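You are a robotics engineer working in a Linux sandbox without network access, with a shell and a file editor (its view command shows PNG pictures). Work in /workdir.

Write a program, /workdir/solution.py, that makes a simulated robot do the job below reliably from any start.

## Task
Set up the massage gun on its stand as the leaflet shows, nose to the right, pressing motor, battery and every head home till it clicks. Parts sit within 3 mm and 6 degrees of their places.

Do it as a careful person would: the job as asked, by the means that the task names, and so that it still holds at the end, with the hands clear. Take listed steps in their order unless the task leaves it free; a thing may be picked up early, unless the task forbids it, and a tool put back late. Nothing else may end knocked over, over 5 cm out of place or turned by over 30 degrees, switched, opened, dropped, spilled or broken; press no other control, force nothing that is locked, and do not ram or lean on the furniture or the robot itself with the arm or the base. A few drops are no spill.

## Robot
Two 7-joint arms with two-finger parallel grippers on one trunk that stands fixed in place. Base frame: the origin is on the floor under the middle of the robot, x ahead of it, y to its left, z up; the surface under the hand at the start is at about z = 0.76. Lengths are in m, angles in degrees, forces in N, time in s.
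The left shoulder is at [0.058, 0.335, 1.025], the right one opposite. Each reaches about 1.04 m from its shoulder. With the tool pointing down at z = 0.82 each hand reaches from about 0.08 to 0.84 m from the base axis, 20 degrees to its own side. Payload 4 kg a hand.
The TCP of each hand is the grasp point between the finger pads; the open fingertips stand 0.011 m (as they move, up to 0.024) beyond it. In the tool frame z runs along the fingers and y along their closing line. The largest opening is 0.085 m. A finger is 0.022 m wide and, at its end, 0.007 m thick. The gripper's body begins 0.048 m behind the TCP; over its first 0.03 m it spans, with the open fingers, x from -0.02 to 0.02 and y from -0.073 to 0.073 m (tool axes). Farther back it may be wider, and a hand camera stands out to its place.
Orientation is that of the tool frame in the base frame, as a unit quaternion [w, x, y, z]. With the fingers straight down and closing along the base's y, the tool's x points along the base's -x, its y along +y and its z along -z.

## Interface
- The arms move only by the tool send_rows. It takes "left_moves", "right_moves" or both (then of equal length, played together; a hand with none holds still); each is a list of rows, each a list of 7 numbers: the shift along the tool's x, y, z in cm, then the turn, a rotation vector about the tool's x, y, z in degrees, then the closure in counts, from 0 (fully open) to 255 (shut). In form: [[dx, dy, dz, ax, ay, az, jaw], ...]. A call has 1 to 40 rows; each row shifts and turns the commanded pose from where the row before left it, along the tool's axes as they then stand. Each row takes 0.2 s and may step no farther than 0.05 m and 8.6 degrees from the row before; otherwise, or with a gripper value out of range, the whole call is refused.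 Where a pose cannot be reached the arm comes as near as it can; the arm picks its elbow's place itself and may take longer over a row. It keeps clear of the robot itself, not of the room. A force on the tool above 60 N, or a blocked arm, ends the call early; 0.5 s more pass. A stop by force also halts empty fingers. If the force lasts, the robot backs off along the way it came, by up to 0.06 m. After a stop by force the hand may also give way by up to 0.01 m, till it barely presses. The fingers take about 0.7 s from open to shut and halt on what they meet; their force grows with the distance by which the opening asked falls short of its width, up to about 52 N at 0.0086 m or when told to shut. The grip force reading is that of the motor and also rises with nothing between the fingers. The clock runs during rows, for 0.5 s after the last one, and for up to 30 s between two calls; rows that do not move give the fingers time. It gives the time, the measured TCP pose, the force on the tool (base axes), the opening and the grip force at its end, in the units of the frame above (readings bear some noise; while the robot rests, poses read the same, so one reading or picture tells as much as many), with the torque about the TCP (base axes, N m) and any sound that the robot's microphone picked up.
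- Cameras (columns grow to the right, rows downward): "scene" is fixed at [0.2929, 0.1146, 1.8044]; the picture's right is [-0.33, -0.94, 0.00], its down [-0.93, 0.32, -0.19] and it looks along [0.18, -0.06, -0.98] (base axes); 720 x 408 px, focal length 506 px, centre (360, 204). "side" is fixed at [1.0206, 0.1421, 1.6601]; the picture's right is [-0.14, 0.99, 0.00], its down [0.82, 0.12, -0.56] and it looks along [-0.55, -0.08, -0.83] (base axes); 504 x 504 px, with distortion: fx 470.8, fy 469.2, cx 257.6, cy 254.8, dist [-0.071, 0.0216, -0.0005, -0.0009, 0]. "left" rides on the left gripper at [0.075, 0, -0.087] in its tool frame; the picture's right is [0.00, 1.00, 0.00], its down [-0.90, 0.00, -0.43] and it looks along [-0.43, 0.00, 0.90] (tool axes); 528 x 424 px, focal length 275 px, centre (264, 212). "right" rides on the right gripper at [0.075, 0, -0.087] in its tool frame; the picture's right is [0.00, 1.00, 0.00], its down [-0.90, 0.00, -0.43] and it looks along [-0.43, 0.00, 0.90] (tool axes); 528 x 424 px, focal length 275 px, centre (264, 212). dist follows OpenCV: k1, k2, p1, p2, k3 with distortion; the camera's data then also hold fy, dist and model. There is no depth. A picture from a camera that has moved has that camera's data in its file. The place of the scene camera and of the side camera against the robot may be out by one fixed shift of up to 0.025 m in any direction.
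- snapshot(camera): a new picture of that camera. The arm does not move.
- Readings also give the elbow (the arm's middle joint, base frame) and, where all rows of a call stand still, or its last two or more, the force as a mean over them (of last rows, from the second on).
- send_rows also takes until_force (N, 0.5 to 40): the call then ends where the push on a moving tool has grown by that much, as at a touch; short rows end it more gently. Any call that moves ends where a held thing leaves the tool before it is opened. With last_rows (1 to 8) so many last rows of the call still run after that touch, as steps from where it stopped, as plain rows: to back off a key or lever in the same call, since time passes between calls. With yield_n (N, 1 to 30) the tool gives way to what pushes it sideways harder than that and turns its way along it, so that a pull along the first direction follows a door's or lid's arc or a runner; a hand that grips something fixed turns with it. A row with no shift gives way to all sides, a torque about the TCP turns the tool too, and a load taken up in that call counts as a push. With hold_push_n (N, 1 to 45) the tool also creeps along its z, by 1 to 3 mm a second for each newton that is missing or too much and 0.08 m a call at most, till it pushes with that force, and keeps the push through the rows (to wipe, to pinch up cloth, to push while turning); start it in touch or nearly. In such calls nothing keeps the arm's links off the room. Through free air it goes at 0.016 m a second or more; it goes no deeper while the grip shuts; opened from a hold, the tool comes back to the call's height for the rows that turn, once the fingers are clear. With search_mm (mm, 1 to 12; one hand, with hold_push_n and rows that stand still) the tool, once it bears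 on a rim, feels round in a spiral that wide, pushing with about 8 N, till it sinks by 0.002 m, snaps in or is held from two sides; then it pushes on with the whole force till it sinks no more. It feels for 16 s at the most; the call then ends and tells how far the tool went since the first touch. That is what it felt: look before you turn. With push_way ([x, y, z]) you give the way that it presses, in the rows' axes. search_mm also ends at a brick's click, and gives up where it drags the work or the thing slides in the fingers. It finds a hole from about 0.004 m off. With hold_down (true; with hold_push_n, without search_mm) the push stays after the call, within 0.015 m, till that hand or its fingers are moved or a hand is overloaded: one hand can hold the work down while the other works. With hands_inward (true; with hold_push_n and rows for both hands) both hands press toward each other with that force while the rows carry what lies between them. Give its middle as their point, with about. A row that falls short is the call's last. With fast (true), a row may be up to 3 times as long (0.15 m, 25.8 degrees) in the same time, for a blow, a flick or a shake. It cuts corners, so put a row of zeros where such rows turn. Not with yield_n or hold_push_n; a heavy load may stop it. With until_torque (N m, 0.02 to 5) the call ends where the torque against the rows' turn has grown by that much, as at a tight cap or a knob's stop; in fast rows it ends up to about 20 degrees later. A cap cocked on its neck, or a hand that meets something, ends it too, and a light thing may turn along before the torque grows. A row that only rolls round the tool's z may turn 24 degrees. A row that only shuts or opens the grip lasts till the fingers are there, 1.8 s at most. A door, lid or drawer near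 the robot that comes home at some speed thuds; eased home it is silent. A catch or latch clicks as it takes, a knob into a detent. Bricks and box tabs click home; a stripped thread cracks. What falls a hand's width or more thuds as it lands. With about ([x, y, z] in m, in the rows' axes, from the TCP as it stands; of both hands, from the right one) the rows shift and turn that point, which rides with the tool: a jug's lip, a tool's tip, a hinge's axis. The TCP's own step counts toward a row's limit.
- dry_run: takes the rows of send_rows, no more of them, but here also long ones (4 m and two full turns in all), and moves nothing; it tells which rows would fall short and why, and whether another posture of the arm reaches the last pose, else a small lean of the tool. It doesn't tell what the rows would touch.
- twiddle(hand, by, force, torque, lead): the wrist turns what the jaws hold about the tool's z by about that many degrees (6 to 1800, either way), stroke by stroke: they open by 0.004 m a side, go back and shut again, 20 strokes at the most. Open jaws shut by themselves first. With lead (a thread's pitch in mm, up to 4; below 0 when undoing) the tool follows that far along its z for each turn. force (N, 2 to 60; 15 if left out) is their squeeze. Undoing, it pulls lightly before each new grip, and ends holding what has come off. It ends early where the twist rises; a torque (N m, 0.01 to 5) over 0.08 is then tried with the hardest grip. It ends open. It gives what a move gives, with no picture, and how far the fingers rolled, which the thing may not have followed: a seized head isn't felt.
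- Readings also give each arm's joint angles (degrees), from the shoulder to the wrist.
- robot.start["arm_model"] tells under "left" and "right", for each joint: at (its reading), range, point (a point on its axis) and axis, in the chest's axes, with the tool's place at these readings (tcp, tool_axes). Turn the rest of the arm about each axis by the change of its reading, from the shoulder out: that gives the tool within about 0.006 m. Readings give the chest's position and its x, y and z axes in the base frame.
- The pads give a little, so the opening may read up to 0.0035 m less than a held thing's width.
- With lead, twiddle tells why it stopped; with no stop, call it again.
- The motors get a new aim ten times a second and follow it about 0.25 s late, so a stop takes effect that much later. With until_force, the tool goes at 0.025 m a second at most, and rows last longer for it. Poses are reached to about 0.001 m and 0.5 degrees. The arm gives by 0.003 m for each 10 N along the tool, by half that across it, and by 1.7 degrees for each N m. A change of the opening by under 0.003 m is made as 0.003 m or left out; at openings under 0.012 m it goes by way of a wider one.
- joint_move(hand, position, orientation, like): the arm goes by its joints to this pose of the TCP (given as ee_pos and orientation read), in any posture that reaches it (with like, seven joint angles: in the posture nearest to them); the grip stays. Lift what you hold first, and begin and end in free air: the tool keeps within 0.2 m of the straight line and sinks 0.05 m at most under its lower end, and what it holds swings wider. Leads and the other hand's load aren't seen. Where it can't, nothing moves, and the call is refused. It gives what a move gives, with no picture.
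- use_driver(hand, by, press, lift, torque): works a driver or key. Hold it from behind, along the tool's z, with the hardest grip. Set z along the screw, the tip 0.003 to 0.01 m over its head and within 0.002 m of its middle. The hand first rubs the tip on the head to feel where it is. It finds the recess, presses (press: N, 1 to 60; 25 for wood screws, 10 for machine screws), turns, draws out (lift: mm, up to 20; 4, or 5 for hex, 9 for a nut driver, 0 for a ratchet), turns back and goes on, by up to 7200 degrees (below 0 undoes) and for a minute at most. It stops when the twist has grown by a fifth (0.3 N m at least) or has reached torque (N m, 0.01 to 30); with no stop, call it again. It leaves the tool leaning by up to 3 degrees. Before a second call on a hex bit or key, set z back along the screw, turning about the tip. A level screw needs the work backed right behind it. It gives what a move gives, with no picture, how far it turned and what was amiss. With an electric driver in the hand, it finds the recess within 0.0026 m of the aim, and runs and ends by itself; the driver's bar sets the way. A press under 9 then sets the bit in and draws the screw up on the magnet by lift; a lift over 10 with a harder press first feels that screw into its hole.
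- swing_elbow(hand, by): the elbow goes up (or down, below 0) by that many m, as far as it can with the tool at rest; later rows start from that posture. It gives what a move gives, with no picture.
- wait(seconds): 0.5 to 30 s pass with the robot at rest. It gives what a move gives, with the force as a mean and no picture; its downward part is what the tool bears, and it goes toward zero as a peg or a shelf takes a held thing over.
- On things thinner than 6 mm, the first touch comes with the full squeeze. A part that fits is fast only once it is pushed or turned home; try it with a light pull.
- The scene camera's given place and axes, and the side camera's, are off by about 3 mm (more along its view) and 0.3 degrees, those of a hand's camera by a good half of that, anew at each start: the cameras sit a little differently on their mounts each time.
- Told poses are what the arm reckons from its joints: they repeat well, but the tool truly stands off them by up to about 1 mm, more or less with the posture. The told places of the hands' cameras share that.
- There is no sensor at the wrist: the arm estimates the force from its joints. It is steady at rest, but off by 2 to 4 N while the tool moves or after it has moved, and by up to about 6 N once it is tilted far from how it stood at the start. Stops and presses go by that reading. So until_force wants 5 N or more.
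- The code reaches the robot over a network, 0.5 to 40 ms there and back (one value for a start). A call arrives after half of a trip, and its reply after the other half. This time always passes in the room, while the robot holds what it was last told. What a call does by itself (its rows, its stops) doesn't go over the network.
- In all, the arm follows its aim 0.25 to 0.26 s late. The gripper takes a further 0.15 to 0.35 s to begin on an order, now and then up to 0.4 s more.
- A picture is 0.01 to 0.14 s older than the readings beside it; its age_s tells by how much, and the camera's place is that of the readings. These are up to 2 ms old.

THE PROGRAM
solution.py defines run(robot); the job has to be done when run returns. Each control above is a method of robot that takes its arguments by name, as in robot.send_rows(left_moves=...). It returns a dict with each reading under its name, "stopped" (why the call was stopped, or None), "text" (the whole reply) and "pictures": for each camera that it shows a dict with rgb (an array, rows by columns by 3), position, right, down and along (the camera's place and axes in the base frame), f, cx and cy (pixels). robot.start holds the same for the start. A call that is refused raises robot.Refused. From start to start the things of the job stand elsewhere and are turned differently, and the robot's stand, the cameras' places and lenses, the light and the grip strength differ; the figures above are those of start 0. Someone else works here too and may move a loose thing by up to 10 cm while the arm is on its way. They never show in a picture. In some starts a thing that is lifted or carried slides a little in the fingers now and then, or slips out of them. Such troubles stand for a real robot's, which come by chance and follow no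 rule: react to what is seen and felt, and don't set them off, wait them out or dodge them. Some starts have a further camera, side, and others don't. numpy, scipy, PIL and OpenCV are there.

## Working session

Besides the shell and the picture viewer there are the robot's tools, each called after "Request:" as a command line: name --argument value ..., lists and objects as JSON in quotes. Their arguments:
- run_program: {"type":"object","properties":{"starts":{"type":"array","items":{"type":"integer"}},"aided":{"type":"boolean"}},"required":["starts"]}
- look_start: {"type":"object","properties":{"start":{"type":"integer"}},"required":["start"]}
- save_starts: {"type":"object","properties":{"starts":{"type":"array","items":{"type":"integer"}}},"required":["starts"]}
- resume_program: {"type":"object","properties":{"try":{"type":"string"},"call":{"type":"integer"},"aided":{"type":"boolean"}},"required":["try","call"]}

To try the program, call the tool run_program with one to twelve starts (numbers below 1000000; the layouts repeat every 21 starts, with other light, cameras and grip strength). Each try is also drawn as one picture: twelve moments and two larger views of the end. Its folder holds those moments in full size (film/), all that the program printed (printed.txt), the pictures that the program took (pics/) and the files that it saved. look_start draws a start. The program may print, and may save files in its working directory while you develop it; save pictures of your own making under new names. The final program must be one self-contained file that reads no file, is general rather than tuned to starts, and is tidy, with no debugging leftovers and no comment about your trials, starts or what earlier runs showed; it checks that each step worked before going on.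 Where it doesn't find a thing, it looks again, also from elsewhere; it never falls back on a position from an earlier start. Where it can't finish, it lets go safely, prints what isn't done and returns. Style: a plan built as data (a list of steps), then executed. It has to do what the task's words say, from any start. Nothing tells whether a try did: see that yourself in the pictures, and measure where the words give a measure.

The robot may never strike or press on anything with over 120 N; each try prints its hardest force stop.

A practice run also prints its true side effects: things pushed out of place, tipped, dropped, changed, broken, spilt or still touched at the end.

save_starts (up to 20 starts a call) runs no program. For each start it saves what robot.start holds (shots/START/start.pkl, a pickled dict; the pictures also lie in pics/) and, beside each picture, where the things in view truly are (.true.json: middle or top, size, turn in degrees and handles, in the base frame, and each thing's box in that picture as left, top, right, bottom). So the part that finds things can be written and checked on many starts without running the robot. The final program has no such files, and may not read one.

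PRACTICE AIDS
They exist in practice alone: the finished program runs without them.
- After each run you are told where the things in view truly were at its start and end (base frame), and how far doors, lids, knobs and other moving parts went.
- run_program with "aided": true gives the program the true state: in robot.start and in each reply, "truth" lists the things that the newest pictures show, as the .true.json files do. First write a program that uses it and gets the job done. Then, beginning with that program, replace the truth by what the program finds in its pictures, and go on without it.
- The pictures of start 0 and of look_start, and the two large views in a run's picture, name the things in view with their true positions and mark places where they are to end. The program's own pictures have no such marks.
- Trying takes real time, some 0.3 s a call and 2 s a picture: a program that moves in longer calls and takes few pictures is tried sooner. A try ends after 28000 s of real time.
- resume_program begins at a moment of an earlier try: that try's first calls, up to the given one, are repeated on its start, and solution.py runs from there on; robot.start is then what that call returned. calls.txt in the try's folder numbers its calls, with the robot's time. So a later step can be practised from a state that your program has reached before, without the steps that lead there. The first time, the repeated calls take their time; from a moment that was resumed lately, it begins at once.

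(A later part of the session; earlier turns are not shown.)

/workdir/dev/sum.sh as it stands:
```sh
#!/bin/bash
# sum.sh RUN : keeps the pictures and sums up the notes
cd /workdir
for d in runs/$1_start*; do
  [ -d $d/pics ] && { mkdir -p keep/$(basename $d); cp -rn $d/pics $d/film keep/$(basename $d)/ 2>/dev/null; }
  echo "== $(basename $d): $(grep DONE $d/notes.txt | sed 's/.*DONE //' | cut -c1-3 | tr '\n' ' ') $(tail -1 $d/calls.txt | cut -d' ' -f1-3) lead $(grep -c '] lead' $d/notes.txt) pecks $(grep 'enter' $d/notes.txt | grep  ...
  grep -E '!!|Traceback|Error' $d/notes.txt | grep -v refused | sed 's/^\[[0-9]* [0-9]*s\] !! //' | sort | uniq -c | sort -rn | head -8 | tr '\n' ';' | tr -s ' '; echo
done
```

Request:
run_program --starts '[2001,2011,2012,2013,2014,2015,2016,2017,2018,2019,2020,2021]' --aided true

```text
start 2001: the program ran to its end; ended at 1327 s after 907 calls; force stops 0; side effects: none; picture: runs/041_start2001/film.png
truly, at the start (base frame, m): gun stand middle [0.658, -0.06, 0.79], turned -89.0 degrees; gun handle middle [0.616, -0.296, 0.836], turned -90.0 degrees; gun motor middle [0.598, 0.197, 0.819], turned -89.0 degrees; spare battery middle [0.81, -0.379, 0.79], turned -20.0 degrees; flat head middle [0.732, -0.263, 0.789], turned -35.0 degrees; bullet head middle [0.738, -0.312, 0.786], turned 136.0 degrees; fork head middle [0.647, -0.356, 0.785], turned 7.0 degrees; wedge head middle [0.675, 0.23, 0.814], turned 1.0 degrees; thumb head middle [0.752, 0.152, 0.814], turned 1.0 degrees; cushion head middle [0.677, 0.15, 0.812], turned 1.0 degrees; ball head middle [0.75, 0.232, 0.818], turned 1.0 degrees
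truly, at the end (base frame, m): gun stand middle [0.658, -0.06, 0.79], turned -88.0 degrees; gun handle middle [0.693, -0.019, 0.842], turned -93.0 degrees; gun motor middle [0.693, -0.022, 0.925], turned -88.0 degrees; spare battery middle [0.697, -0.164, 0.816], turned 152.0 degrees; flat head middle [0.62, 0.065, 0.817], turned -131.0 degrees; bullet head middle [0.622, 0.014, 0.825], turned -81.0 degrees; fork head middle [0.623, -0.036, 0.824], turned 92.0 degrees; wedge head middle [0.625, -0.086, 0.822], turned -89.0 degrees; thumb head middle [0.626, -0.136, 0.822], turned 93.0 degrees; cushion head middle [0.627, -0.186, 0.82], turned -2.0 degrees; ball head middle [0.696, -0.12, 0.932], turned -179.0 degrees; red gym shorts middle [0.702, 0.416, 0.79], its own corners (two of the hem, then the upper outer ends) [[0.658, 0.303, 0.785], [0.631, 0.418, 0.761], [0.778, 0.452, 0.762], [0.678, 0.282, 0.767]], the middle of its top edge [0.825, 0.381, 0.776], 19% lying open
truly, parts that move: grey latch tongue turns from 0 (shut) to 20 (open) degrees: 0 at the start, 0 to 0 on the way, 0 at the end; A-marked box front latch turns from 0 (shut) to 165 (open) degrees: 165 at the start, 165 to 165 on the way, 165 at the end; kitchen scale tare button slides from 0 (shut) to 2 (open) mm: -0 at the start, -0 to -0 on the way, -0 at the end; collar grip turns from 0 (shut) to 40 (open) degrees: -0 at the start, -0 to -0 on the way, -0 at the end; collar grip turns from 0 (shut) to 40 (open) degrees: -0 at the start, -0 to -0 on the way, -0 at the end; collar grip turns from 0 (shut) to 40 (open) degrees: -0 at the start, -0 to -0 on the way, -0 at the end

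start 2011: the program ran to its end; ended at 2685 s after 1850 calls; force stops 0; side effects: gun flat on the floor; picture: runs/041_start2011/film.png
truly, at the start (base frame, m): gun stand middle [0.617, -0.02, 0.79], turned -90.0 degrees; gun handle middle [0.56, -0.24, 0.836], turned 95.0 degrees; gun motor middle [0.564, 0.239, 0.819], turned -90.0 degrees; spare battery middle [0.841, -0.365, 0.779], turned 156.0 degrees; flat head middle [0.642, -0.23, 0.808], turned 0.0 degrees; bullet head middle [0.642, -0.31, 0.817], turned 0.0 degrees; fork head middle [0.519, -0.334, 0.777], turned -174.0 degrees; wedge head middle [0.642, 0.27, 0.814], turned 0.0 degrees; thumb head middle [0.717, 0.19, 0.814], turned 0.0 degrees; cushion head middle [0.642, 0.19, 0.812], turned 0.0 degrees; ball head middle [0.717, 0.27, 0.818], turned 0.0 degrees; grey latch tongue middle [0.773, -0.174, 0.904], turned to 0.0 degrees (shut 0.0, open 20.0); A-marked box front latch middle [0.783, -0.174, 0.911], turned to 165.0 degrees (shut 0.0, open 165.0); drying board middle [0.642, -0.02, 0.779], turned -90.0 degrees
truly, at the end (base frame, m): gun stand middle [0.618, -0.02, 0.79], turned -90.0 degrees; gun handle middle [0.654, 0.02, 0.842], turned 95.0 degrees; gun motor middle [0.654, 0.017, 0.925], turned -89.0 degrees; spare battery middle [0.654, -0.125, 0.816], turned 10.0 degrees; flat head middle [0.012, -0.265, 0.015], turned 173.0 degrees; bullet head middle [0.584, 0.055, 0.825], turned 70.0 degrees; fork head middle [0.584, 0.005, 0.824], turned 90.0 degrees; wedge head middle [0.584, -0.045, 0.822], turned -90.0 degrees; thumb head middle [0.584, -0.095, 0.822], turned 88.0 degrees; cushion head middle [0.584, -0.146, 0.82], turned -42.0 degrees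; ball head middle [0.656, -0.08, 0.932], turned -180.0 degrees; red gym shorts middle [0.652, 0.466, 0.79], its own corners (two of the hem, then the upper outer ends) [[0.608, 0.353, 0.785], [0.581, 0.468, 0.761], [0.728, 0.502, 0.762], [0.628, 0.332, 0.767]], the middle of its top edge [0.775, 0.431, 0.776], 19% lying open
truly, parts that move: grey latch tongue turns from 0 (shut) to 20 (open) degrees: 0 at the start, 0 to 0 on the way, 0 at the end; A-marked box front latch turns from 0 (shut) to 165 (open) degrees: 165 at the start, 165 to 165 on the way, 165 at the end; kitchen scale tare button slides from 0 (shut) to 2 (open) mm: -0 at the start, -0 to -0 on the way, -0 at the end; collar grip turns from 0 (shut) to 40 (open) degrees: -0 at the start, -0 to -0 on the way, -0 at the end; collar grip turns from 0 (shut) to 40 (open) degrees: -0 at the start, -0 to -0 on the way, -0 at the end; collar grip turns from 0 (shut) to 40 (open) degrees: -0 at the start, -0 to -0 on the way, -0 at the end; collar grip turns from 0 (shut) to 40 (open) degrees: -0 at the start, -0 to -0 on the way, -0 at the end; collar grip turns from 0 (shut) to 40 (open) degrees: -0 at the start, -0 to -0 on the way, -0 at the end
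Not done: install the flat (the flat is nowhere to be seen).
Not done: check the set (out of place: flat).

start 2012: the program ran to its end; ended at 1445 s after 979 calls; force stops 0; side effects: none; picture: runs/041_start2012/film.png
truly, at the start (base frame, m): gun stand middle [0.561, -0.012, 0.79], turned -91.0 degrees; gun handle middle [0.638, -0.338, 0.836], turned 135.0 degrees; gun motor middle [0.512, 0.248, 0.819], turned -91.0 degrees; spare battery middle [0.668, -0.261, 0.793], turned -151.0 degrees; flat head middle [0.582, -0.222, 0.808], turned -1.0 degrees; bullet head middle [0.542, -0.308, 0.786], turned -95.0 degrees; fork head middle [0.504, -0.38, 0.771], turned -12.0 degrees; wedge head middle [0.591, 0.278, 0.814], turned -1.0 degrees; thumb head middle [0.664, 0.197, 0.814], turned -1.0 degrees; cushion head middle [0.589, 0.198, 0.812], turned -1.0 degrees; ball head middle [0.666, 0.277, 0.818], turned -1.0 degrees; grey latch tongue middle [0.723, -0.174, 0.904], turned to 0.0 degrees (shut 0.0, open 20.0); A-marked box front latch middle [0.733, -0.174, 0.911], turned to 165.0 degrees (shut 0.0, open 165.0); drying board middle [0.586, -0.012, 0.779], turned -91.0 degrees
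truly, at the end (base frame, m): gun stand middle [0.561, -0.011, 0.79], turned -91.0 degrees; gun handle middle [0.598, 0.027, 0.842], turned 171.0 degrees; gun motor middle [0.598, 0.024, 0.925], turned -90.0 degrees; spare battery middle [0.595, -0.117, 0.817], turned 129.0 degrees; flat head middle [0.53, 0.114, 0.816], turned 44.0 degrees; bullet head middle [0.529, 0.064, 0.825], turned -149.0 degrees; fork head middle [0.528, 0.014, 0.824], turned 89.0 degrees; wedge head middle [0.527, -0.036, 0.823], turned -91.0 degrees; thumb head middle [0.526, -0.086, 0.822], turned 89.0 degrees; cushion head middle [0.525, -0.136, 0.82], turned -5.0 degrees; ball head middle [0.597, -0.073, 0.932], turned 179.0 degrees; red gym shorts middle [0.602, 0.466, 0.79], its own corners (two of the hem, then the upper outer ends) [[0.558, 0.353, 0.785], [0.531, 0.468, 0.761], [0.678, 0.502, 0.762], [0.578, 0.332, 0.767]], the middle of its top edge [0.725, 0.431, 0.776], 19% lying open
truly, parts that move: grey latch tongue turns from 0 (shut) to 20 (open) degrees: 0 at the start, 0 to 0 on the way, 0 at the end; A-marked box front latch turns from 0 (shut) to 165 (open) degrees: 165 at the start, 165 to 165 on the way, 165 at the end; kitchen scale tare button slides from 0 (shut) to 2 (open) mm: -0 at the start, -0 to -0 on the way, -0 at the end; collar grip turns from 0 (shut) to 40 (open) degrees: -0 at the start, -0 to -0 on the way, -0 at the end

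start 2013: the program ran to its end; ended at 1172 s after 818 calls; force stops 0; side effects: none; picture: runs/041_start2013/film.png
truly, at the start (base frame, m): gun stand middle [0.615, -0.091, 0.79], turned -92.0 degrees; gun handle middle [0.555, -0.299, 0.836], turned -92.0 degrees; gun motor middle [0.571, 0.169, 0.819], turned -92.0 degrees; spare battery middle [0.711, -0.369, 0.793], turned -152.0 degrees; flat head middle [0.678, -0.294, 0.788], turned 45.0 degrees; bullet head middle [0.54, -0.506, 0.772], turned -129.0 degrees; fork head middle [0.55, -0.379, 0.815], turned -2.0 degrees; wedge head middle [0.65, 0.198, 0.814], turned -2.0 degrees; thumb head middle [0.722, 0.115, 0.814], turned -2.0 degrees; cushion head middle [0.647, 0.118, 0.812], turned -2.0 degrees; ball head middle [0.725, 0.195, 0.818], turned -2.0 degrees; grey latch tongue middle [0.773, -0.224, 0.904], turned to 0.0 degrees (shut 0.0, open 20.0); A-marked box front latch middle [0.783, -0.224, 0.911], turned to 165.0 degrees (shut 0.0, open 165.0); drying board middle [0.64, -0.092, 0.779], turned -92.0 degrees
truly, at the end (base frame, m): gun stand middle [0.616, -0.091, 0.79], turned -92.0 degrees; gun handle middle [0.653, -0.052, 0.842], turned -79.0 degrees; gun motor middle [0.653, -0.055, 0.925], turned -92.0 degrees; spare battery middle [0.648, -0.197, 0.817], turned -89.0 degrees; flat head middle [0.586, 0.035, 0.816], turned -167.0 degrees; bullet head middle [0.585, -0.015, 0.825], turned 10.0 degrees; fork head middle [0.583, -0.065, 0.824], turned 88.0 degrees; wedge head middle [0.581, -0.115, 0.822], turned -92.0 degrees; thumb head middle [0.579, -0.165, 0.822], turned 88.0 degrees; cushion head middle [0.577, -0.215, 0.82], turned 1.0 degrees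; ball head middle [0.65, -0.152, 0.932], turned 177.0 degrees; red gym shorts middle [0.652, 0.416, 0.79], its own corners (two of the hem, then the upper outer ends) [[0.608, 0.303, 0.785], [0.581, 0.418, 0.761], [0.728, 0.452, 0.762], [0.628, 0.282, 0.767]], the middle of its top edge [0.775, 0.381, 0.776], 19% lying open
truly, parts that move: grey latch tongue turns from 0 (shut) to 20 (open) degrees: 0 at the start, 0 to 0 on the way, 0 at the end; A-marked box front latch turns from 0 (shut) to 165 (open) degrees: 165 at the start, 165 to 165 on the way, 165 at the end; kitchen scale tare button slides from 0 (shut) to 2 (open) mm: -0 at the start, -0 to -0 on the way, -0 at the end; grey latch tongue turns from 0 (shut) to 20 (open) degrees: 0 at the start, 0 to 0 on the way, 0 at the end; grey latch tongue turns from 0 (shut) to 20 (open) degrees: 0 at the start, 0 to 0 on the way, 0 at the end

start 2014: the program ran to its end; ended at 1308 s after 894 calls; force stops 0; side effects: none; picture: runs/041_start2014/film.png
truly, at the start (base frame, m): gun stand middle [0.666, -0.028, 0.79], turned -91.0 degrees; gun handle middle [0.61, -0.257, 0.836], turned -16.0 degrees; gun motor middle [0.617, 0.232, 0.819], turned -91.0 degrees; spare battery middle [0.747, -0.269, 0.793], turned -161.0 degrees; flat head middle [0.687, -0.238, 0.808], turned -1.0 degrees; bullet head middle [0.723, -0.329, 0.786], turned -100.0 degrees; fork head middle [0.557, -0.328, 0.771], turned 177.0 degrees; wedge head middle [0.695, 0.261, 0.814], turned -1.0 degrees; thumb head middle [0.769, 0.18, 0.814], turned -1.0 degrees; cushion head middle [0.694, 0.181, 0.812], turned -1.0 degrees; ball head middle [0.77, 0.26, 0.818], turned -1.0 degrees; grey latch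 tongue middle [0.823, -0.174, 0.904], turned to 0.0 degrees (shut 0.0, open 20.0)
truly, at the end (base frame, m): gun stand middle [0.666, -0.028, 0.79], turned -91.0 degrees; gun handle middle [0.703, 0.011, 0.842], turned 36.0 degrees; gun motor middle [0.703, 0.008, 0.925], turned -90.0 degrees; spare battery middle [0.701, -0.133, 0.816], turned -175.0 degrees; flat head middle [0.635, 0.098, 0.816], turned 27.0 degrees; bullet head middle [0.634, 0.048, 0.825], turned 169.0 degrees; fork head middle [0.633, -0.002, 0.824], turned 89.0 degrees; wedge head middle [0.632, -0.052, 0.822], turned -90.0 degrees; thumb head middle [0.631, -0.102, 0.822], turned 86.0 degrees; cushion head middle [0.63, -0.152, 0.82], turned 12.0 degrees; ball head middle [0.703, -0.089, 0.932], turned 179.0 degrees; red gym shorts middle [0.702, 0.466, 0.79], its own corners (two of the hem, then the upper outer ends) [[0.658, 0.353, 0.785], [0.631, 0.468, 0.761], [0.778, 0.502, 0.762], [0.678, 0.332, 0.767]], the middle of its top edge [0.825, 0.431, 0.776], 19% lying open
truly, parts that move: grey latch tongue turns from 0 (shut) to 20 (open) degrees: 0 at the start, 0 to 0 on the way, 0 at the end; A-marked box front latch turns from 0 (shut) to 165 (open) degrees: 165 at the start, 165 to 165 on the way, 165 at the end; kitchen scale tare button slides from 0 (shut) to 2 (open) mm: -0 at the start, -0 to -0 on the way, -0 at the end; collar grip turns from 0 (shut) to 40 (open) degrees: -0 at the start, -0 to -0 on the way, -0 at the end

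start 2015: the program ran to its end; ended at 1266 s after 878 calls; force stops 0; side effects: none; picture: runs/041_start2015/film.png
truly, at the start (base frame, m): gun stand middle [0.664, -0.059, 0.79], turned -93.0 degrees; gun handle middle [0.608, -0.295, 0.836], turned -133.0 degrees; gun motor middle [0.623, 0.202, 0.819], turned -93.0 degrees; spare battery middle [0.766, -0.335, 0.793], turned 164.0 degrees; flat head middle [0.728, -0.262, 0.789], turned -31.0 degrees; bullet head middle [0.675, -0.35, 0.817], turned -3.0 degrees; fork head middle [0.608, -0.426, 0.771], turned 167.0 degrees; wedge head middle [0.702, 0.23, 0.814], turned -3.0 degrees; thumb head middle [0.773, 0.146, 0.814], turned -3.0 degrees; cushion head middle [0.698, 0.15, 0.812], turned -3.0 degrees; ball head middle [0.777, 0.226, 0.818], turned -3.0 degrees
truly, at the end (base frame, m): gun stand middle [0.664, -0.058, 0.79], turned -93.0 degrees; gun handle middle [0.702, -0.02, 0.842], turned -84.0 degrees; gun motor middle [0.702, -0.023, 0.925], turned -93.0 degrees; spare battery middle [0.695, -0.165, 0.816], turned 177.0 degrees; flat head middle [0.637, 0.068, 0.816], turned -124.0 degrees; bullet head middle [0.634, 0.018, 0.825], turned 36.0 degrees; fork head middle [0.631, -0.032, 0.824], turned -93.0 degrees; wedge head middle [0.629, -0.082, 0.822], turned -93.0 degrees; thumb head middle [0.627, -0.131, 0.822], turned 86.0 degrees; cushion head middle [0.624, -0.182, 0.82], turned -8.0 degrees; ball head middle [0.698, -0.12, 0.932], turned 176.0 degrees; red gym shorts middle [0.702, 0.416, 0.79], its own corners (two of the hem, then the upper outer ends) [[0.658, 0.303, 0.785], [0.631, 0.418, 0.761], [0.778, 0.452, 0.762], [0.678, 0.282, 0.767]],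 the middle of its top edge [0.825, 0.381, 0.776], 19% lying open
truly, parts that move: grey latch tongue turns from 0 (shut) to 20 (open) degrees: 0 at the start, 0 to 0 on the way, 0 at the end; A-marked box front latch turns from 0 (shut) to 165 (open) degrees: 165 at the start, 165 to 165 on the way, 165 at the end; kitchen scale tare button slides from 0 (shut) to 2 (open) mm: -0 at the start, -0 to -0 on the way, -0 at the end; collar grip turns from 0 (shut) to 40 (open) degrees: -0 at the start, -0 to -0 on the way, -0 at the end

start 2016: the program ran to its end; ended at 5486 s after 3128 calls; force stops 0; side effects: gun motor on the floor; picture: runs/041_start2016/film.png
truly, at the start (base frame, m): gun stand middle [0.551, 0.041, 0.79], turned -91.0 degrees; gun handle middle [0.496, -0.168, 0.836], turned -91.0 degrees; gun motor middle [0.502, 0.301, 0.819], turned -91.0 degrees; spare battery middle [0.652, -0.241, 0.793], turned 103.0 degrees; flat head middle [0.61, -0.186, 0.789], turned -60.0 degrees; bullet head middle [0.573, -0.249, 0.817], turned -1.0 degrees; fork head middle [0.529, -0.255, 0.785], turned -1.0 degrees; wedge head middle [0.58, 0.331, 0.814], turned -1.0 degrees; thumb head middle [0.654, 0.25, 0.814], turned -1.0 degrees; cushion head middle [0.579, 0.251, 0.812], turned -1.0 degrees; ball head middle [0.655, 0.33, 0.818], turned -1.0 degrees; grey latch tongue middle [0.723, -0.123, 0.904], turned to 0.0 degrees (shut 0.0, open 20.0); A-marked box front latch middle [0.733, -0.123, 0.911], turned to 165.0 degrees (shut 0.0, open 165.0); drying board middle [0.576, 0.041, 0.779], turned -91.0 degrees
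truly, at the end (base frame, m): gun stand middle [0.553, 0.042, 0.79], turned -91.0 degrees; gun handle middle [0.589, 0.082, 0.842], turned -31.0 degrees; gun motor middle [0.031, -0.5, 0.025], turned -56.0 degrees; spare battery middle [0.589, -0.062, 0.817], turned 66.0 degrees; flat head middle [0.52, 0.168, 0.816], turned -9.0 degrees; bullet head middle [0.52, 0.118, 0.825], turned -2.0 degrees; fork head middle [0.519, 0.068, 0.823], turned 89.0 degrees; wedge head middle [0.519, 0.018, 0.822], turned -90.0 degrees; thumb head middle [0.518, -0.032, 0.822], turned -92.0 degrees; cushion head middle [0.518, -0.082, 0.82], turned 49.0 degrees; ball head middle [0.621, -0.417, 0.778], turned -128.0 degrees; red gym shorts middle [0.602, 0.516, 0.79], its own corners (two of the hem, then the upper outer ends) [[0.558, 0.404, 0.785], [0.531, 0.518, 0.761], [0.678, 0.552, 0.762], [0.578, 0.382, 0.767]], the middle of its top edge [0.725, 0.482, 0.776], 19% lying open
truly, parts that move: grey latch tongue turns from 0 (shut) to 20 (open) degrees: 0 at the start, 0 to 0 on the way, 0 at the end; A-marked box front latch turns from 0 (shut) to 165 (open) degrees: 165 at the start, 165 to 165 on the way, 165 at the end; kitchen scale tare button slides from 0 (shut) to 2 (open) mm: -0 at the start, -0 to -0 on the way, -0 at the end; grey latch tongue turns from 0 (shut) to 20 (open) degrees: 0 at the start, 0 to 0 on the way, 0 at the end; grey latch tongue turns from 0 (shut) to 20 (open) degrees: 0 at the start, 0 to 0 on the way, 0 at the end; collar grip turns from 0 (shut) to 40 (open) degrees: -0 at the start, -0 to -0 on the way, -0 at the end; collar grip turns from 0 (shut) to 40 (open) degrees: -0 at the start, -0 to -0 on the way, -0 at the end; collar grip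 turns from 0 (shut) to 40 (open) degrees: -0 at the start, -0 to -0 on the way, -0 at the end
Not done: install the ball (there is no place to look from).
Not done: install the handle (the handle is nowhere to be seen).
Not done: install the motor (there is no place to look from).
Not done: check the set (out of place: motor, ball).

start 2017: the program ran to its end; ended at 1285 s after 904 calls; force stops 0; side effects: none; picture: runs/041_start2017/film.png
truly, at the start (base frame, m): gun stand middle [0.608, -0.027, 0.79], turned -89.0 degrees; gun handle middle [0.709, -0.334, 0.836], turned 80.0 degrees; gun motor middle [0.549, 0.23, 0.819], turned -89.0 degrees; spare battery middle [0.776, -0.328, 0.786], turned -32.0 degrees; flat head middle [0.6, -0.225, 0.788], turned -117.0 degrees; bullet head middle [0.64, -0.317, 0.817], turned 1.0 degrees; fork head middle [0.519, -0.254, 0.782], turned -80.0 degrees; wedge head middle [0.626, 0.263, 0.814], turned 1.0 degrees; thumb head middle [0.703, 0.185, 0.814], turned 1.0 degrees; cushion head middle [0.628, 0.183, 0.812], turned 1.0 degrees; ball head middle [0.701, 0.265, 0.818], turned 1.0 degrees; grey latch tongue middle [0.773, -0.174, 0.904], turned to 0.0 degrees (shut 0.0, open 20.0); A-marked box front latch middle [0.783, -0.174, 0.911], turned to 165.0 degrees (shut 0.0, open 165.0); drying board middle [0.633, -0.027, 0.779], turned -89.0 degrees
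truly, at the end (base frame, m): gun stand middle [0.609, -0.027, 0.79], turned -89.0 degrees; gun handle middle [0.644, 0.014, 0.842], turned 136.0 degrees; gun motor middle [0.644, 0.011, 0.925], turned -88.0 degrees; spare battery middle [0.647, -0.131, 0.816], turned -104.0 degrees; flat head middle [0.573, 0.097, 0.817], turned 99.0 degrees; bullet head middle [0.573, 0.047, 0.825], turned 81.0 degrees; fork head middle [0.574, -0.003, 0.824], turned 92.0 degrees; wedge head middle [0.575, -0.053, 0.822], turned -89.0 degrees; thumb head middle [0.577, -0.103, 0.822], turned 91.0 degrees; cushion head middle [0.578, -0.153, 0.82], turned -1.0 degrees; ball head middle [0.647, -0.086, 0.932], turned -178.0 degrees; red gym shorts middle [0.652, 0.466, 0.79], its own corners (two of the hem, then the upper outer ends) [[0.608, 0.353, 0.785], [0.581, 0.468, 0.761], [0.728, 0.502, 0.762], [0.628, 0.332, 0.767]], the middle of its top edge [0.775, 0.431, 0.776], 19% lying open
truly, parts that move: grey latch tongue turns from 0 (shut) to 20 (open) degrees: 0 at the start, 0 to 0 on the way, 0 at the end; A-marked box front latch turns from 0 (shut) to 165 (open) degrees: 165 at the start, 165 to 165 on the way, 165 at the end; kitchen scale tare button slides from 0 (shut) to 2 (open) mm: -0 at the start, -0 to -0 on the way, -0 at the end; collar grip turns from 0 (shut) to 40 (open) degrees: -0 at the start, -0 to -0 on the way, -0 at the end

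start 2018: the program ran to its end; ended at 1403 s after 973 calls; force stops 0; side effects: none; picture: runs/041_start2018/film.png
truly, at the start (base frame, m): gun stand middle [0.556, -0.028, 0.79], turned -98.0 degrees; gun handle middle [0.519, -0.224, 0.836], turned -89.0 degrees; gun motor middle [0.513, 0.245, 0.819], turned -89.0 degrees; spare battery middle [0.686, -0.334, 0.793], turned -119.0 degrees; flat head middle [0.597, -0.223, 0.808], turned 1.0 degrees; bullet head middle [0.598, -0.303, 0.817], turned 1.0 degrees; fork head middle [0.474, -0.335, 0.777], turned -179.0 degrees; wedge head middle [0.59, 0.277, 0.814], turned 1.0 degrees; thumb head middle [0.666, 0.198, 0.814], turned 1.0 degrees; cushion head middle [0.591, 0.197, 0.812], turned 1.0 degrees; ball head middle [0.665, 0.278, 0.818], turned 1.0 degrees; grey latch tongue middle [0.723, -0.174, 0.904], turned to 0.0 degrees (shut 0.0, open 20.0); A-marked box front latch middle [0.733, -0.174, 0.911], turned to 165.0 degrees (shut 0.0, open 165.0); drying board middle [0.594, -0.013, 0.779], turned -89.0 degrees
truly, at the end (base frame, m): gun stand middle [0.569, -0.014, 0.79], turned -94.0 degrees; gun handle middle [0.608, 0.023, 0.842], turned -57.0 degrees; gun motor middle [0.607, 0.02, 0.925], turned -93.0 degrees; spare battery middle [0.598, -0.121, 0.817], turned 170.0 degrees; flat head middle [0.543, 0.113, 0.816], turned 36.0 degrees; bullet head middle [0.54, 0.063, 0.825], turned 72.0 degrees; fork head middle [0.537, 0.013, 0.824], turned 86.0 degrees; wedge head middle [0.534, -0.037, 0.822], turned -93.0 degrees; thumb head middle [0.53, -0.087, 0.822], turned 88.0 degrees; cushion head middle [0.527, -0.137, 0.82], turned -22.0 degrees; ball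 head middle [0.602, -0.077, 0.932], turned 175.0 degrees; red gym shorts middle [0.602, 0.466, 0.79], its own corners (two of the hem, then the upper outer ends) [[0.558, 0.353, 0.785], [0.531, 0.468, 0.761], [0.678, 0.502, 0.762], [0.578, 0.332, 0.767]], the middle of its top edge [0.725, 0.431, 0.776], 19% lying open
truly, parts that move: grey latch tongue turns from 0 (shut) to 20 (open) degrees: 0 at the start, 0 to 0 on the way, 0 at the end; A-marked box front latch turns from 0 (shut) to 165 (open) degrees: 165 at the start, 165 to 165 on the way, 165 at the end; collar grip turns from 0 (shut) to 40 (open) degrees: -0 at the start, -0 to -0 on the way, -0 at the end; kitchen scale tare button slides from 0 (shut) to 2 (open) mm: -0 at the start, -0 to -0 on the way, -0 at the end

start 2019: the program ran to its end; ended at 1235 s after 859 calls; force stops 0; side effects: none; picture: runs/041_start2019/film.png
truly, at the start (base frame, m): gun stand middle [0.618, -0.117, 0.79], turned -90.0 degrees; gun handle middle [0.544, -0.325, 0.836], turned 0.0 degrees; gun motor middle [0.564, 0.142, 0.819], turned -90.0 degrees; spare battery middle [0.717, -0.379, 0.793], turned 135.0 degrees; flat head middle [0.593, -0.355, 0.788], turned -143.0 degrees; bullet head middle [0.696, -0.527, 0.772], turned -84.0 degrees; fork head middle [0.522, -0.445, 0.777], turned 29.0 degrees; wedge head middle [0.641, 0.173, 0.814], turned 0.0 degrees; thumb head middle [0.717, 0.094, 0.814], turned 0.0 degrees; cushion head middle [0.642, 0.093, 0.812], turned 0.0 degrees; ball head middle [0.716, 0.174, 0.818], turned 0.0 degrees; grey latch tongue middle [0.773, -0.274, 0.904], turned to 0.0 degrees (shut 0.0, open 20.0); A-marked box front latch middle [0.783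, -0.274, 0.911], turned to 165.0 degrees (shut 0.0, open 165.0); drying board middle [0.643, -0.117, 0.779], turned -90.0 degrees; red gym shorts middle [0.652, 0.366, 0.79], its own corners (two of the hem, then the upper outer ends) [[0.608, 0.253, 0.785], [0.581, 0.368, 0.761], [0.728, 0.402, 0.762], [0.628, 0.232, 0.767]], the middle of its top edge [0.775, 0.331, 0.776], 19% lying open
truly, at the end (base frame, m): gun stand middle [0.619, -0.117, 0.79], turned -90.0 degrees; gun handle middle [0.655, -0.077, 0.842], turned 8.0 degrees; gun motor middle [0.655, -0.08, 0.925], turned -89.0 degrees; spare battery middle [0.655, -0.221, 0.816], turned -163.0 degrees; flat head middle [0.584, 0.008, 0.816], turned 170.0 degrees; bullet head middle [0.584, -0.042, 0.825], turned -160.0 degrees; fork head middle [0.585, -0.092, 0.824], turned 90.0 degrees; wedge head middle [0.585, -0.142, 0.822], turned -89.0 degrees; thumb head middle [0.585, -0.192, 0.822], turned 92.0 degrees; cushion head middle [0.586, -0.242, 0.82], turned 7.0 degrees; ball head middle [0.656, -0.177, 0.932], turned -180.0 degrees; red gym shorts middle [0.652, 0.366, 0.79], its own corners (two of the hem, then the upper outer ends) [[0.608, 0.253, 0.785], [0.581, 0.368, 0.761], [0.728, 0.402, 0.762], [0.628, 0.232, 0.767]], the middle of its top edge [0.775, 0.331, 0.776], 19% lying open
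truly, parts that move: grey latch tongue turns from 0 (shut) to 20 (open) degrees: 0 at the start, 0 to 0 on the way, 0 at the end; A-marked box front latch turns from 0 (shut) to 165 (open) degrees: 165 at the start, 165 to 165 on the way, 165 at the end; kitchen scale tare button slides from 0 (shut) to 2 (open) mm: -0 at the start, -0 to -0 on the way, -0 at the end

start 2020: the program ran to its end; ended at 1345 s after 936 calls; force stops 0; side effects: none; picture: runs/041_start2020/film.png
truly, at the start (base frame, m): gun stand middle [0.61, -0.052, 0.79], turned -88.0 degrees; gun handle middle [0.544, -0.278, 0.836], turned -92.0 degrees; gun motor middle [0.546, 0.205, 0.819], turned -88.0 degrees; spare battery middle [0.874, -0.32, 0.779], turned -170.0 degrees; flat head middle [0.644, -0.261, 0.808], turned 2.0 degrees; bullet head middle [0.7, -0.272, 0.786], turned 48.0 degrees; fork head middle [0.567, -0.344, 0.815], turned 2.0 degrees; wedge head middle [0.622, 0.239, 0.814], turned 2.0 degrees; thumb head middle [0.701, 0.162, 0.814], turned 2.0 degrees; cushion head middle [0.626, 0.159, 0.812], turned 2.0 degrees; ball head middle [0.697, 0.242, 0.818], turned 2.0 degrees; grey latch tongue middle [0.77, -0.204, 0.904], turned to 0.0 degrees (shut 0.0, open 20.0); A-marked box front latch middle [0.779, -0.203, 0.911], turned to 165.0 degrees (shut 0.0, open 165.0); drying board middle [0.635, -0.051, 0.779], turned -88.0 degrees
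truly, at the end (base frame, m): gun stand middle [0.61, -0.051, 0.79], turned -88.0 degrees; gun handle middle [0.645, -0.01, 0.842], turned -69.0 degrees; gun motor middle [0.645, -0.013, 0.925], turned -87.0 degrees; spare battery middle [0.651, -0.155, 0.818], turned -79.0 degrees; flat head middle [0.571, 0.072, 0.816], turned 82.0 degrees; bullet head middle [0.574, 0.022, 0.825], turned 168.0 degrees; fork head middle [0.575, -0.028, 0.824], turned 92.0 degrees; wedge head middle [0.578, -0.078, 0.822], turned -87.0 degrees; thumb head middle [0.58, -0.128, 0.822], turned 94.0 degrees; cushion head middle [0.582, -0.178, 0.82], turned 19.0 degrees; ball head middle [0.651, -0.11, 0.932], turned -177.0 degrees; red gym shorts middle [0.652, 0.466, 0.79], its own corners (two of the hem, then the upper outer ends) [[0.608, 0.354, 0.785], [0.581, 0.468, 0.761], [0.728, 0.502, 0.762], [0.628, 0.332, 0.767]], the middle of its top edge [0.775, 0.432, 0.776], 19% lying open
truly, parts that move: grey latch tongue turns from 0 (shut) to 20 (open) degrees: 0 at the start, 0 to 0 on the way, 0 at the end; A-marked box front latch turns from 0 (shut) to 165 (open) degrees: 165 at the start, 165 to 165 on the way, 165 at the end; kitchen scale tare button slides from 0 (shut) to 2 (open) mm: -0 at the start, -0 to -0 on the way, -0 at the end; collar grip turns from 0 (shut) to 40 (open) degrees: -0 at the start, -0 to -0 on the way, -0 at the end; collar grip turns from 0 (shut) to 40 (open) degrees: -0 at the start, -0 to -0 on the way, -0 at the end; collar grip turns from 0 (shut) to 40 (open) degrees: -0 at the start, -0 to -0 on the way, -0 at the end; collar grip turns from 0 (shut) to 40 (open) degrees: -0 at the start, -0 to -0 on the way, -0 at the end

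start 2021: the program ran to its end; ended at 1430 s after 966 calls; force stops 0; side effects: none; picture: runs/041_start2021/film.png
truly, at the start (base frame, m): gun stand middle [0.62, -0.015, 0.79], turned -90.0 degrees; gun handle middle [0.545, -0.211, 0.836], turned 39.0 degrees; gun motor middle [0.567, 0.244, 0.819], turned -90.0 degrees; spare battery middle [0.737, -0.273, 0.793], turned 88.0 degrees; flat head middle [0.686, -0.205, 0.789], turned 100.0 degrees; bullet head middle [0.645, -0.305, 0.817], turned 0.0 degrees; fork head middle [0.521, -0.286, 0.778], turned -21.0 degrees; wedge head middle [0.645, 0.275, 0.814], turned 0.0 degrees; thumb head middle [0.72, 0.195, 0.814], turned 0.0 degrees; cushion head middle [0.645, 0.195, 0.812], turned 0.0 degrees; ball head middle [0.72, 0.275, 0.818], turned 0.0 degrees; red gym shorts middle [0.652, 0.466, 0.79], its own corners (two of the hem, then the upper outer ends) [[0.608, 0.354, 0.785], [0.581, 0.468, 0.761], [0.728, 0.502, 0.762], [0.628, 0.332, 0.767]], the middle of its top edge [0.775, 0.432, 0.776], 19% lying open; drying board middle [0.645, -0.015, 0.779], turned -90.0 degrees; massage gun leaflet middle [0.903, 0.215, 0.893], turned -94.0 degrees
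truly, at the end (base frame, m): gun stand middle [0.621, -0.015, 0.79], turned -90.0 degrees; gun handle middle [0.657, 0.025, 0.842], turned 62.0 degrees; gun motor middle [0.657, 0.022, 0.925], turned -89.0 degrees; spare battery middle [0.657, -0.12, 0.816], turned -97.0 degrees; flat head middle [0.587, 0.11, 0.816], turned 46.0 degrees; bullet head middle [0.587, 0.06, 0.825], turned 56.0 degrees; fork head middle [0.587, 0.01, 0.824], turned 90.0 degrees; wedge head middle [0.587, -0.04, 0.822], turned -89.0 degrees; thumb head middle [0.587, -0.09, 0.822], turned 89.0 degrees; cushion head middle [0.587, -0.14, 0.82], turned -30.0 degrees; ball head middle [0.658, -0.076, 0.932], turned 179.0 degrees; red gym shorts middle [0.652, 0.466, 0.79], its own corners (two of the hem, then the upper outer ends) [[0.608, 0.354, 0.785], [0.581, 0.468, 0.761], [0.728, 0.502, 0.762], [0.628, 0.332, 0.767]], the middle of its top edge [0.775, 0.432, 0.776], 19% lying open
truly, parts that move: grey latch tongue turns from 0 (shut) to 20 (open) degrees: 0 at the start, 0 to 0 on the way, 0 at the end; A-marked box front latch turns from 0 (shut) to 165 (open) degrees: 165 at the start, 165 to 165 on the way, 165 at the end; kitchen scale tare button slides from 0 (shut) to 2 (open) mm: -0 at the start, -0 to -0 on the way, -0 at the end; collar grip turns from 0 (shut) to 40 (open) degrees: -0 at the start, -0 to -0 on the way, -0 at the end
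```

```bash
cd /workdir; bash dev/sum.sh 041; grep -n -A14 'next_move flat' runs/041_start2011/notes.txt | cut -c1-260 | head -40
```

```text
== 041_start2001: bat han mot bal for wed thu cus bul fla  907 1327.3 s lead 0 pecks 0
 1 the bullet has slipped out of the fingers;
== 041_start2011: bat han mot bal for wed thu cus bul  1850 2685.0 s lead 0 pecks 0
 19 the flat is nowhere to be seen; 5 the right arm was stopped on its way; 1 the fork has slipped out of the fingers; 1 out of place: flat;
== 041_start2012: bat han mot bal for wed thu cus bul fla  979 1445.4 s lead 0 pecks 0
 1 the battery isn't where it was; 1 the battery has slipped out of the fingers;
== 041_start2013: bat han mot bal for wed thu cus bul fla  818 1172.1 s lead 0 pecks 0

== 041_start2014: bat han mot bal for wed thu cus bul fla  894 1308.4 s lead 0 pecks 0

== 041_start2015: bat han mot bal for wed thu cus bul fla  878 1265.5 s lead 0 pecks 0

== 041_start2016: bat han mot for wed thu bul fla cus  3127 5485.9 s lead 1 pecks 7
 14 there is no place to look from; 11 the handle is nowhere to be seen; 5 the cushion doesn't find its way in; 4 the motor is nowhere to be seen; 4 no grasp gets at the motor; 3 the cushion isn't where it was; 2 the fingers missed the handle; 1 the motor isn't where it was;
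== 041_start2017: bat han mot bal for wed thu cus bul fla  904 1285.1 s lead 0 pecks 1

== 041_start2018: bat han mot bal for wed thu cus bul fla  973 1403.2 s lead 0 pecks 0

== 041_start2019: bat han mot bal for wed thu cus bul fla  859 1235.2 s lead 0 pecks 0

== 041_start2020: bat han mot bal for wed thu cus bul fla  934 1345.2 s lead 2 pecks 1

== 041_start2021: bat han mot bal for wed thu cus bul fla  966 1430.1 s lead 0 pecks 1

142:[949 1426s] next_move flat direct r0.5 p0 z34 w38+20
143-[957 1438s] grasp flat w37.6/38 err[1.0 0.0 0.6] t0/0
144-[964 1448s]    * joint_move  stopped (right hand): the held thing left the tool; the commanded pose is now the measured one heard: thud, thud
145-[964 1450s] !! the right arm was stopped on its way
146-[965 1450s]    * wait   heard: thud
147-[980 1471s] locate flat q-0.55 err[435.8 89.2 770.5] t116/75
148-[1014 1517s] locate flat q-0.06 err[876.2 -505.6 754.4] t76/75
149-[1014 1517s] !! the flat is nowhere to be seen
150-[1031 1545s] locate flat q-0.53 err[471.4 154.3 772.6] t125/75
151-[1066 1596s] locate flat q-0.22 err[836.8 -465.1 759.7] t76/75
152-[1066 1596s] !! the flat is nowhere to be seen
153-[1081 1619s] locate flat q-0.53 err[468.5 -48.1 778.4] t144/75
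154-[1115 1664s] locate flat q-0.15 err[803.8 -491.5 757.6] t79/75
155-[1115 1664s] !! the flat is nowhere to be seen
156-[1131 1689s] locate flat q-0.53 err[470.3 150.2 774.5] t141/75
```

```bash
cd /workdir; grep -v 'no place to look' runs/041_start2016/notes.txt | sed -n '18,95p' | cut -c1-300
```

```text
[101 174s] enter battery F4:4.4/[0.7 0.5]/0.2 True
[106 179s] press battery F4:4.5/[0.5 0.3]/0.3 | F5:4.5/[0.5 0.4]/0.1 | F8:3.7/[1.0 0.5]/0.3 | F9:0.5/[0.8 0.4]/0.4 click | F5:0.5/[0.6 0.3]/0.2 True
[109 186s] install DONE battery
[117 194s] locate handle q0.49 err[0.1 0.3 -0.1] t0/0
[117 194s] locate bullet q0.74 err[0.2 0.5 0.0] t0/0
[117 194s] locate fork q0.54 err[0.2 0.7 -0.4] t102/100
[117 194s] next_move handle direct l0.3 p0 z82 w42+20
[130 213s] grasp handle w42.1/42 err[0.1 0.1 -0.3] t0/0
[147 237s] measure handle n2 q0.38 host0.75 chg 0.9mm 0.7deg off[-1.3 0.2 60.6] 0.6deg err[0.7 0.5 0.6] t1/0
[152 242s] measure handle n2 q0.35 host0.74 chg 0.4mm 0.3deg off[0.1 0.1 34.9] 0.2deg err[0.6 -0.3 -0.0] t0/0
[154 248s] enter handle F2:0.3/[-0.2 -0.5]/0.1 True
[155 250s] press handle F2:0.4/[-0.2 -0.6]/0.1 True
[158 255s] install DONE handle
[168 267s] locate motor q0.17 err[0.1 0.2 0.3] t0/0
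[168 267s] locate wedge q0.24 err[1.2 -0.1 0.2] t0/0
[168 267s] locate cushion q0.28 err[0.8 -0.3 0.3] t1/0
[168 267s] next_move motor direct l0.4 p0 z26 w52+20
[178 306s] grasp motor w51.5/52 err[0.1 0.6 0.3] t0/0
[196 330s] measure motor n2 q0.44 host0.53 chg 0.7mm 0.7deg off[1.1 1.2 59.8] 0.6deg err[0.5 -0.0 -0.2] t0/1
[201 336s] measure motor n2 q0.29 host0.57 chg 0.2mm 0.3deg off[-0.3 0.1 21.3] 0.3deg err[-0.1 0.4 0.2] t0/1
[203 340s] enter motor F2:1.5/[0.2 -0.6]/0.4 True
[210 346s] press motor F3:1.5/[0.6 -0.6]/0.4 | F7:1.4/[0.2 -0.3]/0.5 | F11:1.3/[0.2 -0.6]/0.4 | F16:1.3/[0.2 -0.7]/0.5 | F20:1.2/[0.1 -0.9]/0.5 | F22:0.1/[-0.0 -0.6]/0.6 click | F5:0.3/[0.5 -0.7]/0.5 True
[213 352s] install DONE motor
[222 364s] locate ball q0.50 err[1.1 0.3 0.0] t0/0
[222 364s] locate wedge q0.67 err[0.8 -0.1 0.7] t0/0
[222 364s] locate thumb q0.56 err[0.9 0.0 0.7] t0/0
[222 364s] locate cushion q0.66 err[0.7 -0.1 0.5] t0/0
[222 364s] next_move ball direct r0.9 p45 z47 w46+20
[237 391s] grasp ball w44.5/46 err[1.0 0.5 -0.4] t0/0
[261 425s] measure ball n3 q0.61 host0.42 chg 3.9mm 10.5deg off[-6.6 7.3 62.3] 10.2deg err[-0.2 -0.2 -0.3] t95/94
[261 425s] !! the ball has slid in the fingers
[279 449s] measure ball n3 q0.67 host0.28 chg 0.5mm 1.1deg off[0.4 -1.6 60.5] 1.0deg err[-0.0 0.1 0.5] t91/89
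[284 456s] measure ball n2 q0.73 host0.25 chg 0.4mm 1.0deg off[-1.3 -1.0 26.1] 1.1deg err[-0.4 0.2 0.0] t91/89
[296 475s] grasp motor w51.5/52 err[-0.2 0.9 -0.4] t0/0
[297 475s] steady left
[303 486s] enter ball F2:16.8/[0.0 0.6]/0.6 B[0.6 1.6 0.2] | F4:17.6/[1.7 -0.4]/0.5 B[0.7 1.2 0.1] | F1:11.6/[-1.5 1.0]/0.3 B[0.0 1.0 0.0] True
[322 504s] press ball F6:11.8/[-0.6 0.8]/0.4 B[0.3 0.8 0.0] | F10:11.7/[-0.3 0.8]/0.5 B[0.5 0.5 0.0] | F10:6.1/[-0.5 0.0]/0.5 B[0.4 -1.1 0.2] | F14:5.9/[-0.4 0.1]/0.8 B[0.7 -1.3 0.2] | F17:5.7/[-0.3 0.1]/1.1 B[1.1 -1.3 0.3] | F19:5.2/[-0.4 0.3]/1.0 B[1.0 -1.2 0.3] | F23:4.9/[0.7 0.3]/0.6 B[1.4 -1.3 
[325 511s] !! the ball doesn't go home
[341 533s] locate ball q0.26 err[3.5 -0.9 4.8] t106/89
[341 533s] next_move ball direct r0.5 p15 z39 w46+20
[354 556s] grasp ball w45.2/46 err[3.7 -0.9 4.8] t107/89
[373 581s] measure ball n3 q0.33 host-0.44 chg 1.0mm 2.5deg off[0.4 2.8 62.5] 2.2deg err[0.6 4.2 10.6] t88/47
[373 581s] !! the motor isn't where it was
[459 701s] verify battery:0.7mm 0.4deg handle:0.6mm 0.1deg
[459 701s] locate flat q0.35 err[0.5 1.7 0.6] t74/75
[459 701s] locate bullet q0.58 err[-0.2 0.7 0.6] t0/0
[459 701s] locate fork q0.42 err[0.1 1.4 1.1] t102/100
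[459 701s] locate wedge q0.69 err[0.5 0.4 0.8] t0/0
[459 701s] locate thumb q0.76 err[0.9 0.6 1.1] t0/0
[459 701s] locate motor q0.06 err[581.4 -338.7 -16.0] t5/89
[459 701s] locate cushion q0.80 err[0.6 0.3 0.8] t0/0
[495 775s]    * send_rows 9 touch
[499 784s] lay_down 
[509 797s] locate motor q0.03 err[561.7 -313.9 -32.7] t121/89
[521 821s] locate motor q0.02 err[568.1 -294.0 -26.9] t6/89
[528 843s] locate motor q0.07 err[432.4 -294.9 -15.9] t111/89
[558 890s] locate motor q0.00 err[-37.0 -46.2 -19.5] t105/89
[566 925s] locate motor q0.01 err[-34.2 -44.7 -21.8] t114/89
[566 925s] !! the motor is nowhere to be seen
[578 951s] locate motor q0.04 err[-15.4 8.0 6.4] t113/89
[585 972s] locate motor q0.29 err[-13.0 5.0 3.3] t116/89
[585 972s] locate fork q0.59 err[-0.2 1.2 0.1] t100/100
[585 972s] next_move motor SHOVE r1.0 [-35.0 0.0 0.0] z[0.0 0.0 -1.0]
[588 1004s]    * send_rows 9 touch
[597 1018s] locate motor q0.29 err[-13.2 5.2 2.9] t111/89
[597 1018s] locate fork q0.60 err[-0.2 1.2 0.3] t100/100
[597 1018s] next_move motor SHOVE r1.2 [-35.0 0.0 0.0] z[-0.3 0.3 -0.9]
[600 1051s]    * send_rows 9 touch
[609 1066s] locate motor q0.22 err[-12.6 3.7 4.2] t127/89
[609 1066s] locate fork q0.56 err[-0.3 1.1 0.0] t100/100
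[609 1066s] next_move motor SHOVE r0.9 [-32.9 12.0 0.0] z[-0.0 -0.4 -0.9]
[613 1101s]    * send_rows 9 touch
[622 1115s] locate motor q0.21 err[-10.8 2.8 4.8] t136/89
[622 1115s] locate bullet q0.76 err[-0.4 0.8 -0.1] t0/0
[622 1115s] locate fork q0.51 err[-0.4 1.1 -0.2] t100/100
[622 1115s] next_move motor SHOVE r0.8 [-32.9 12.0 0.0] z[-0.3 0.3 -0.9]
[625 1148s]    * send_rows 9 touch
[634 1162s] locate motor q0.22 err[-10.4 2.2 5.0] t139/89
```

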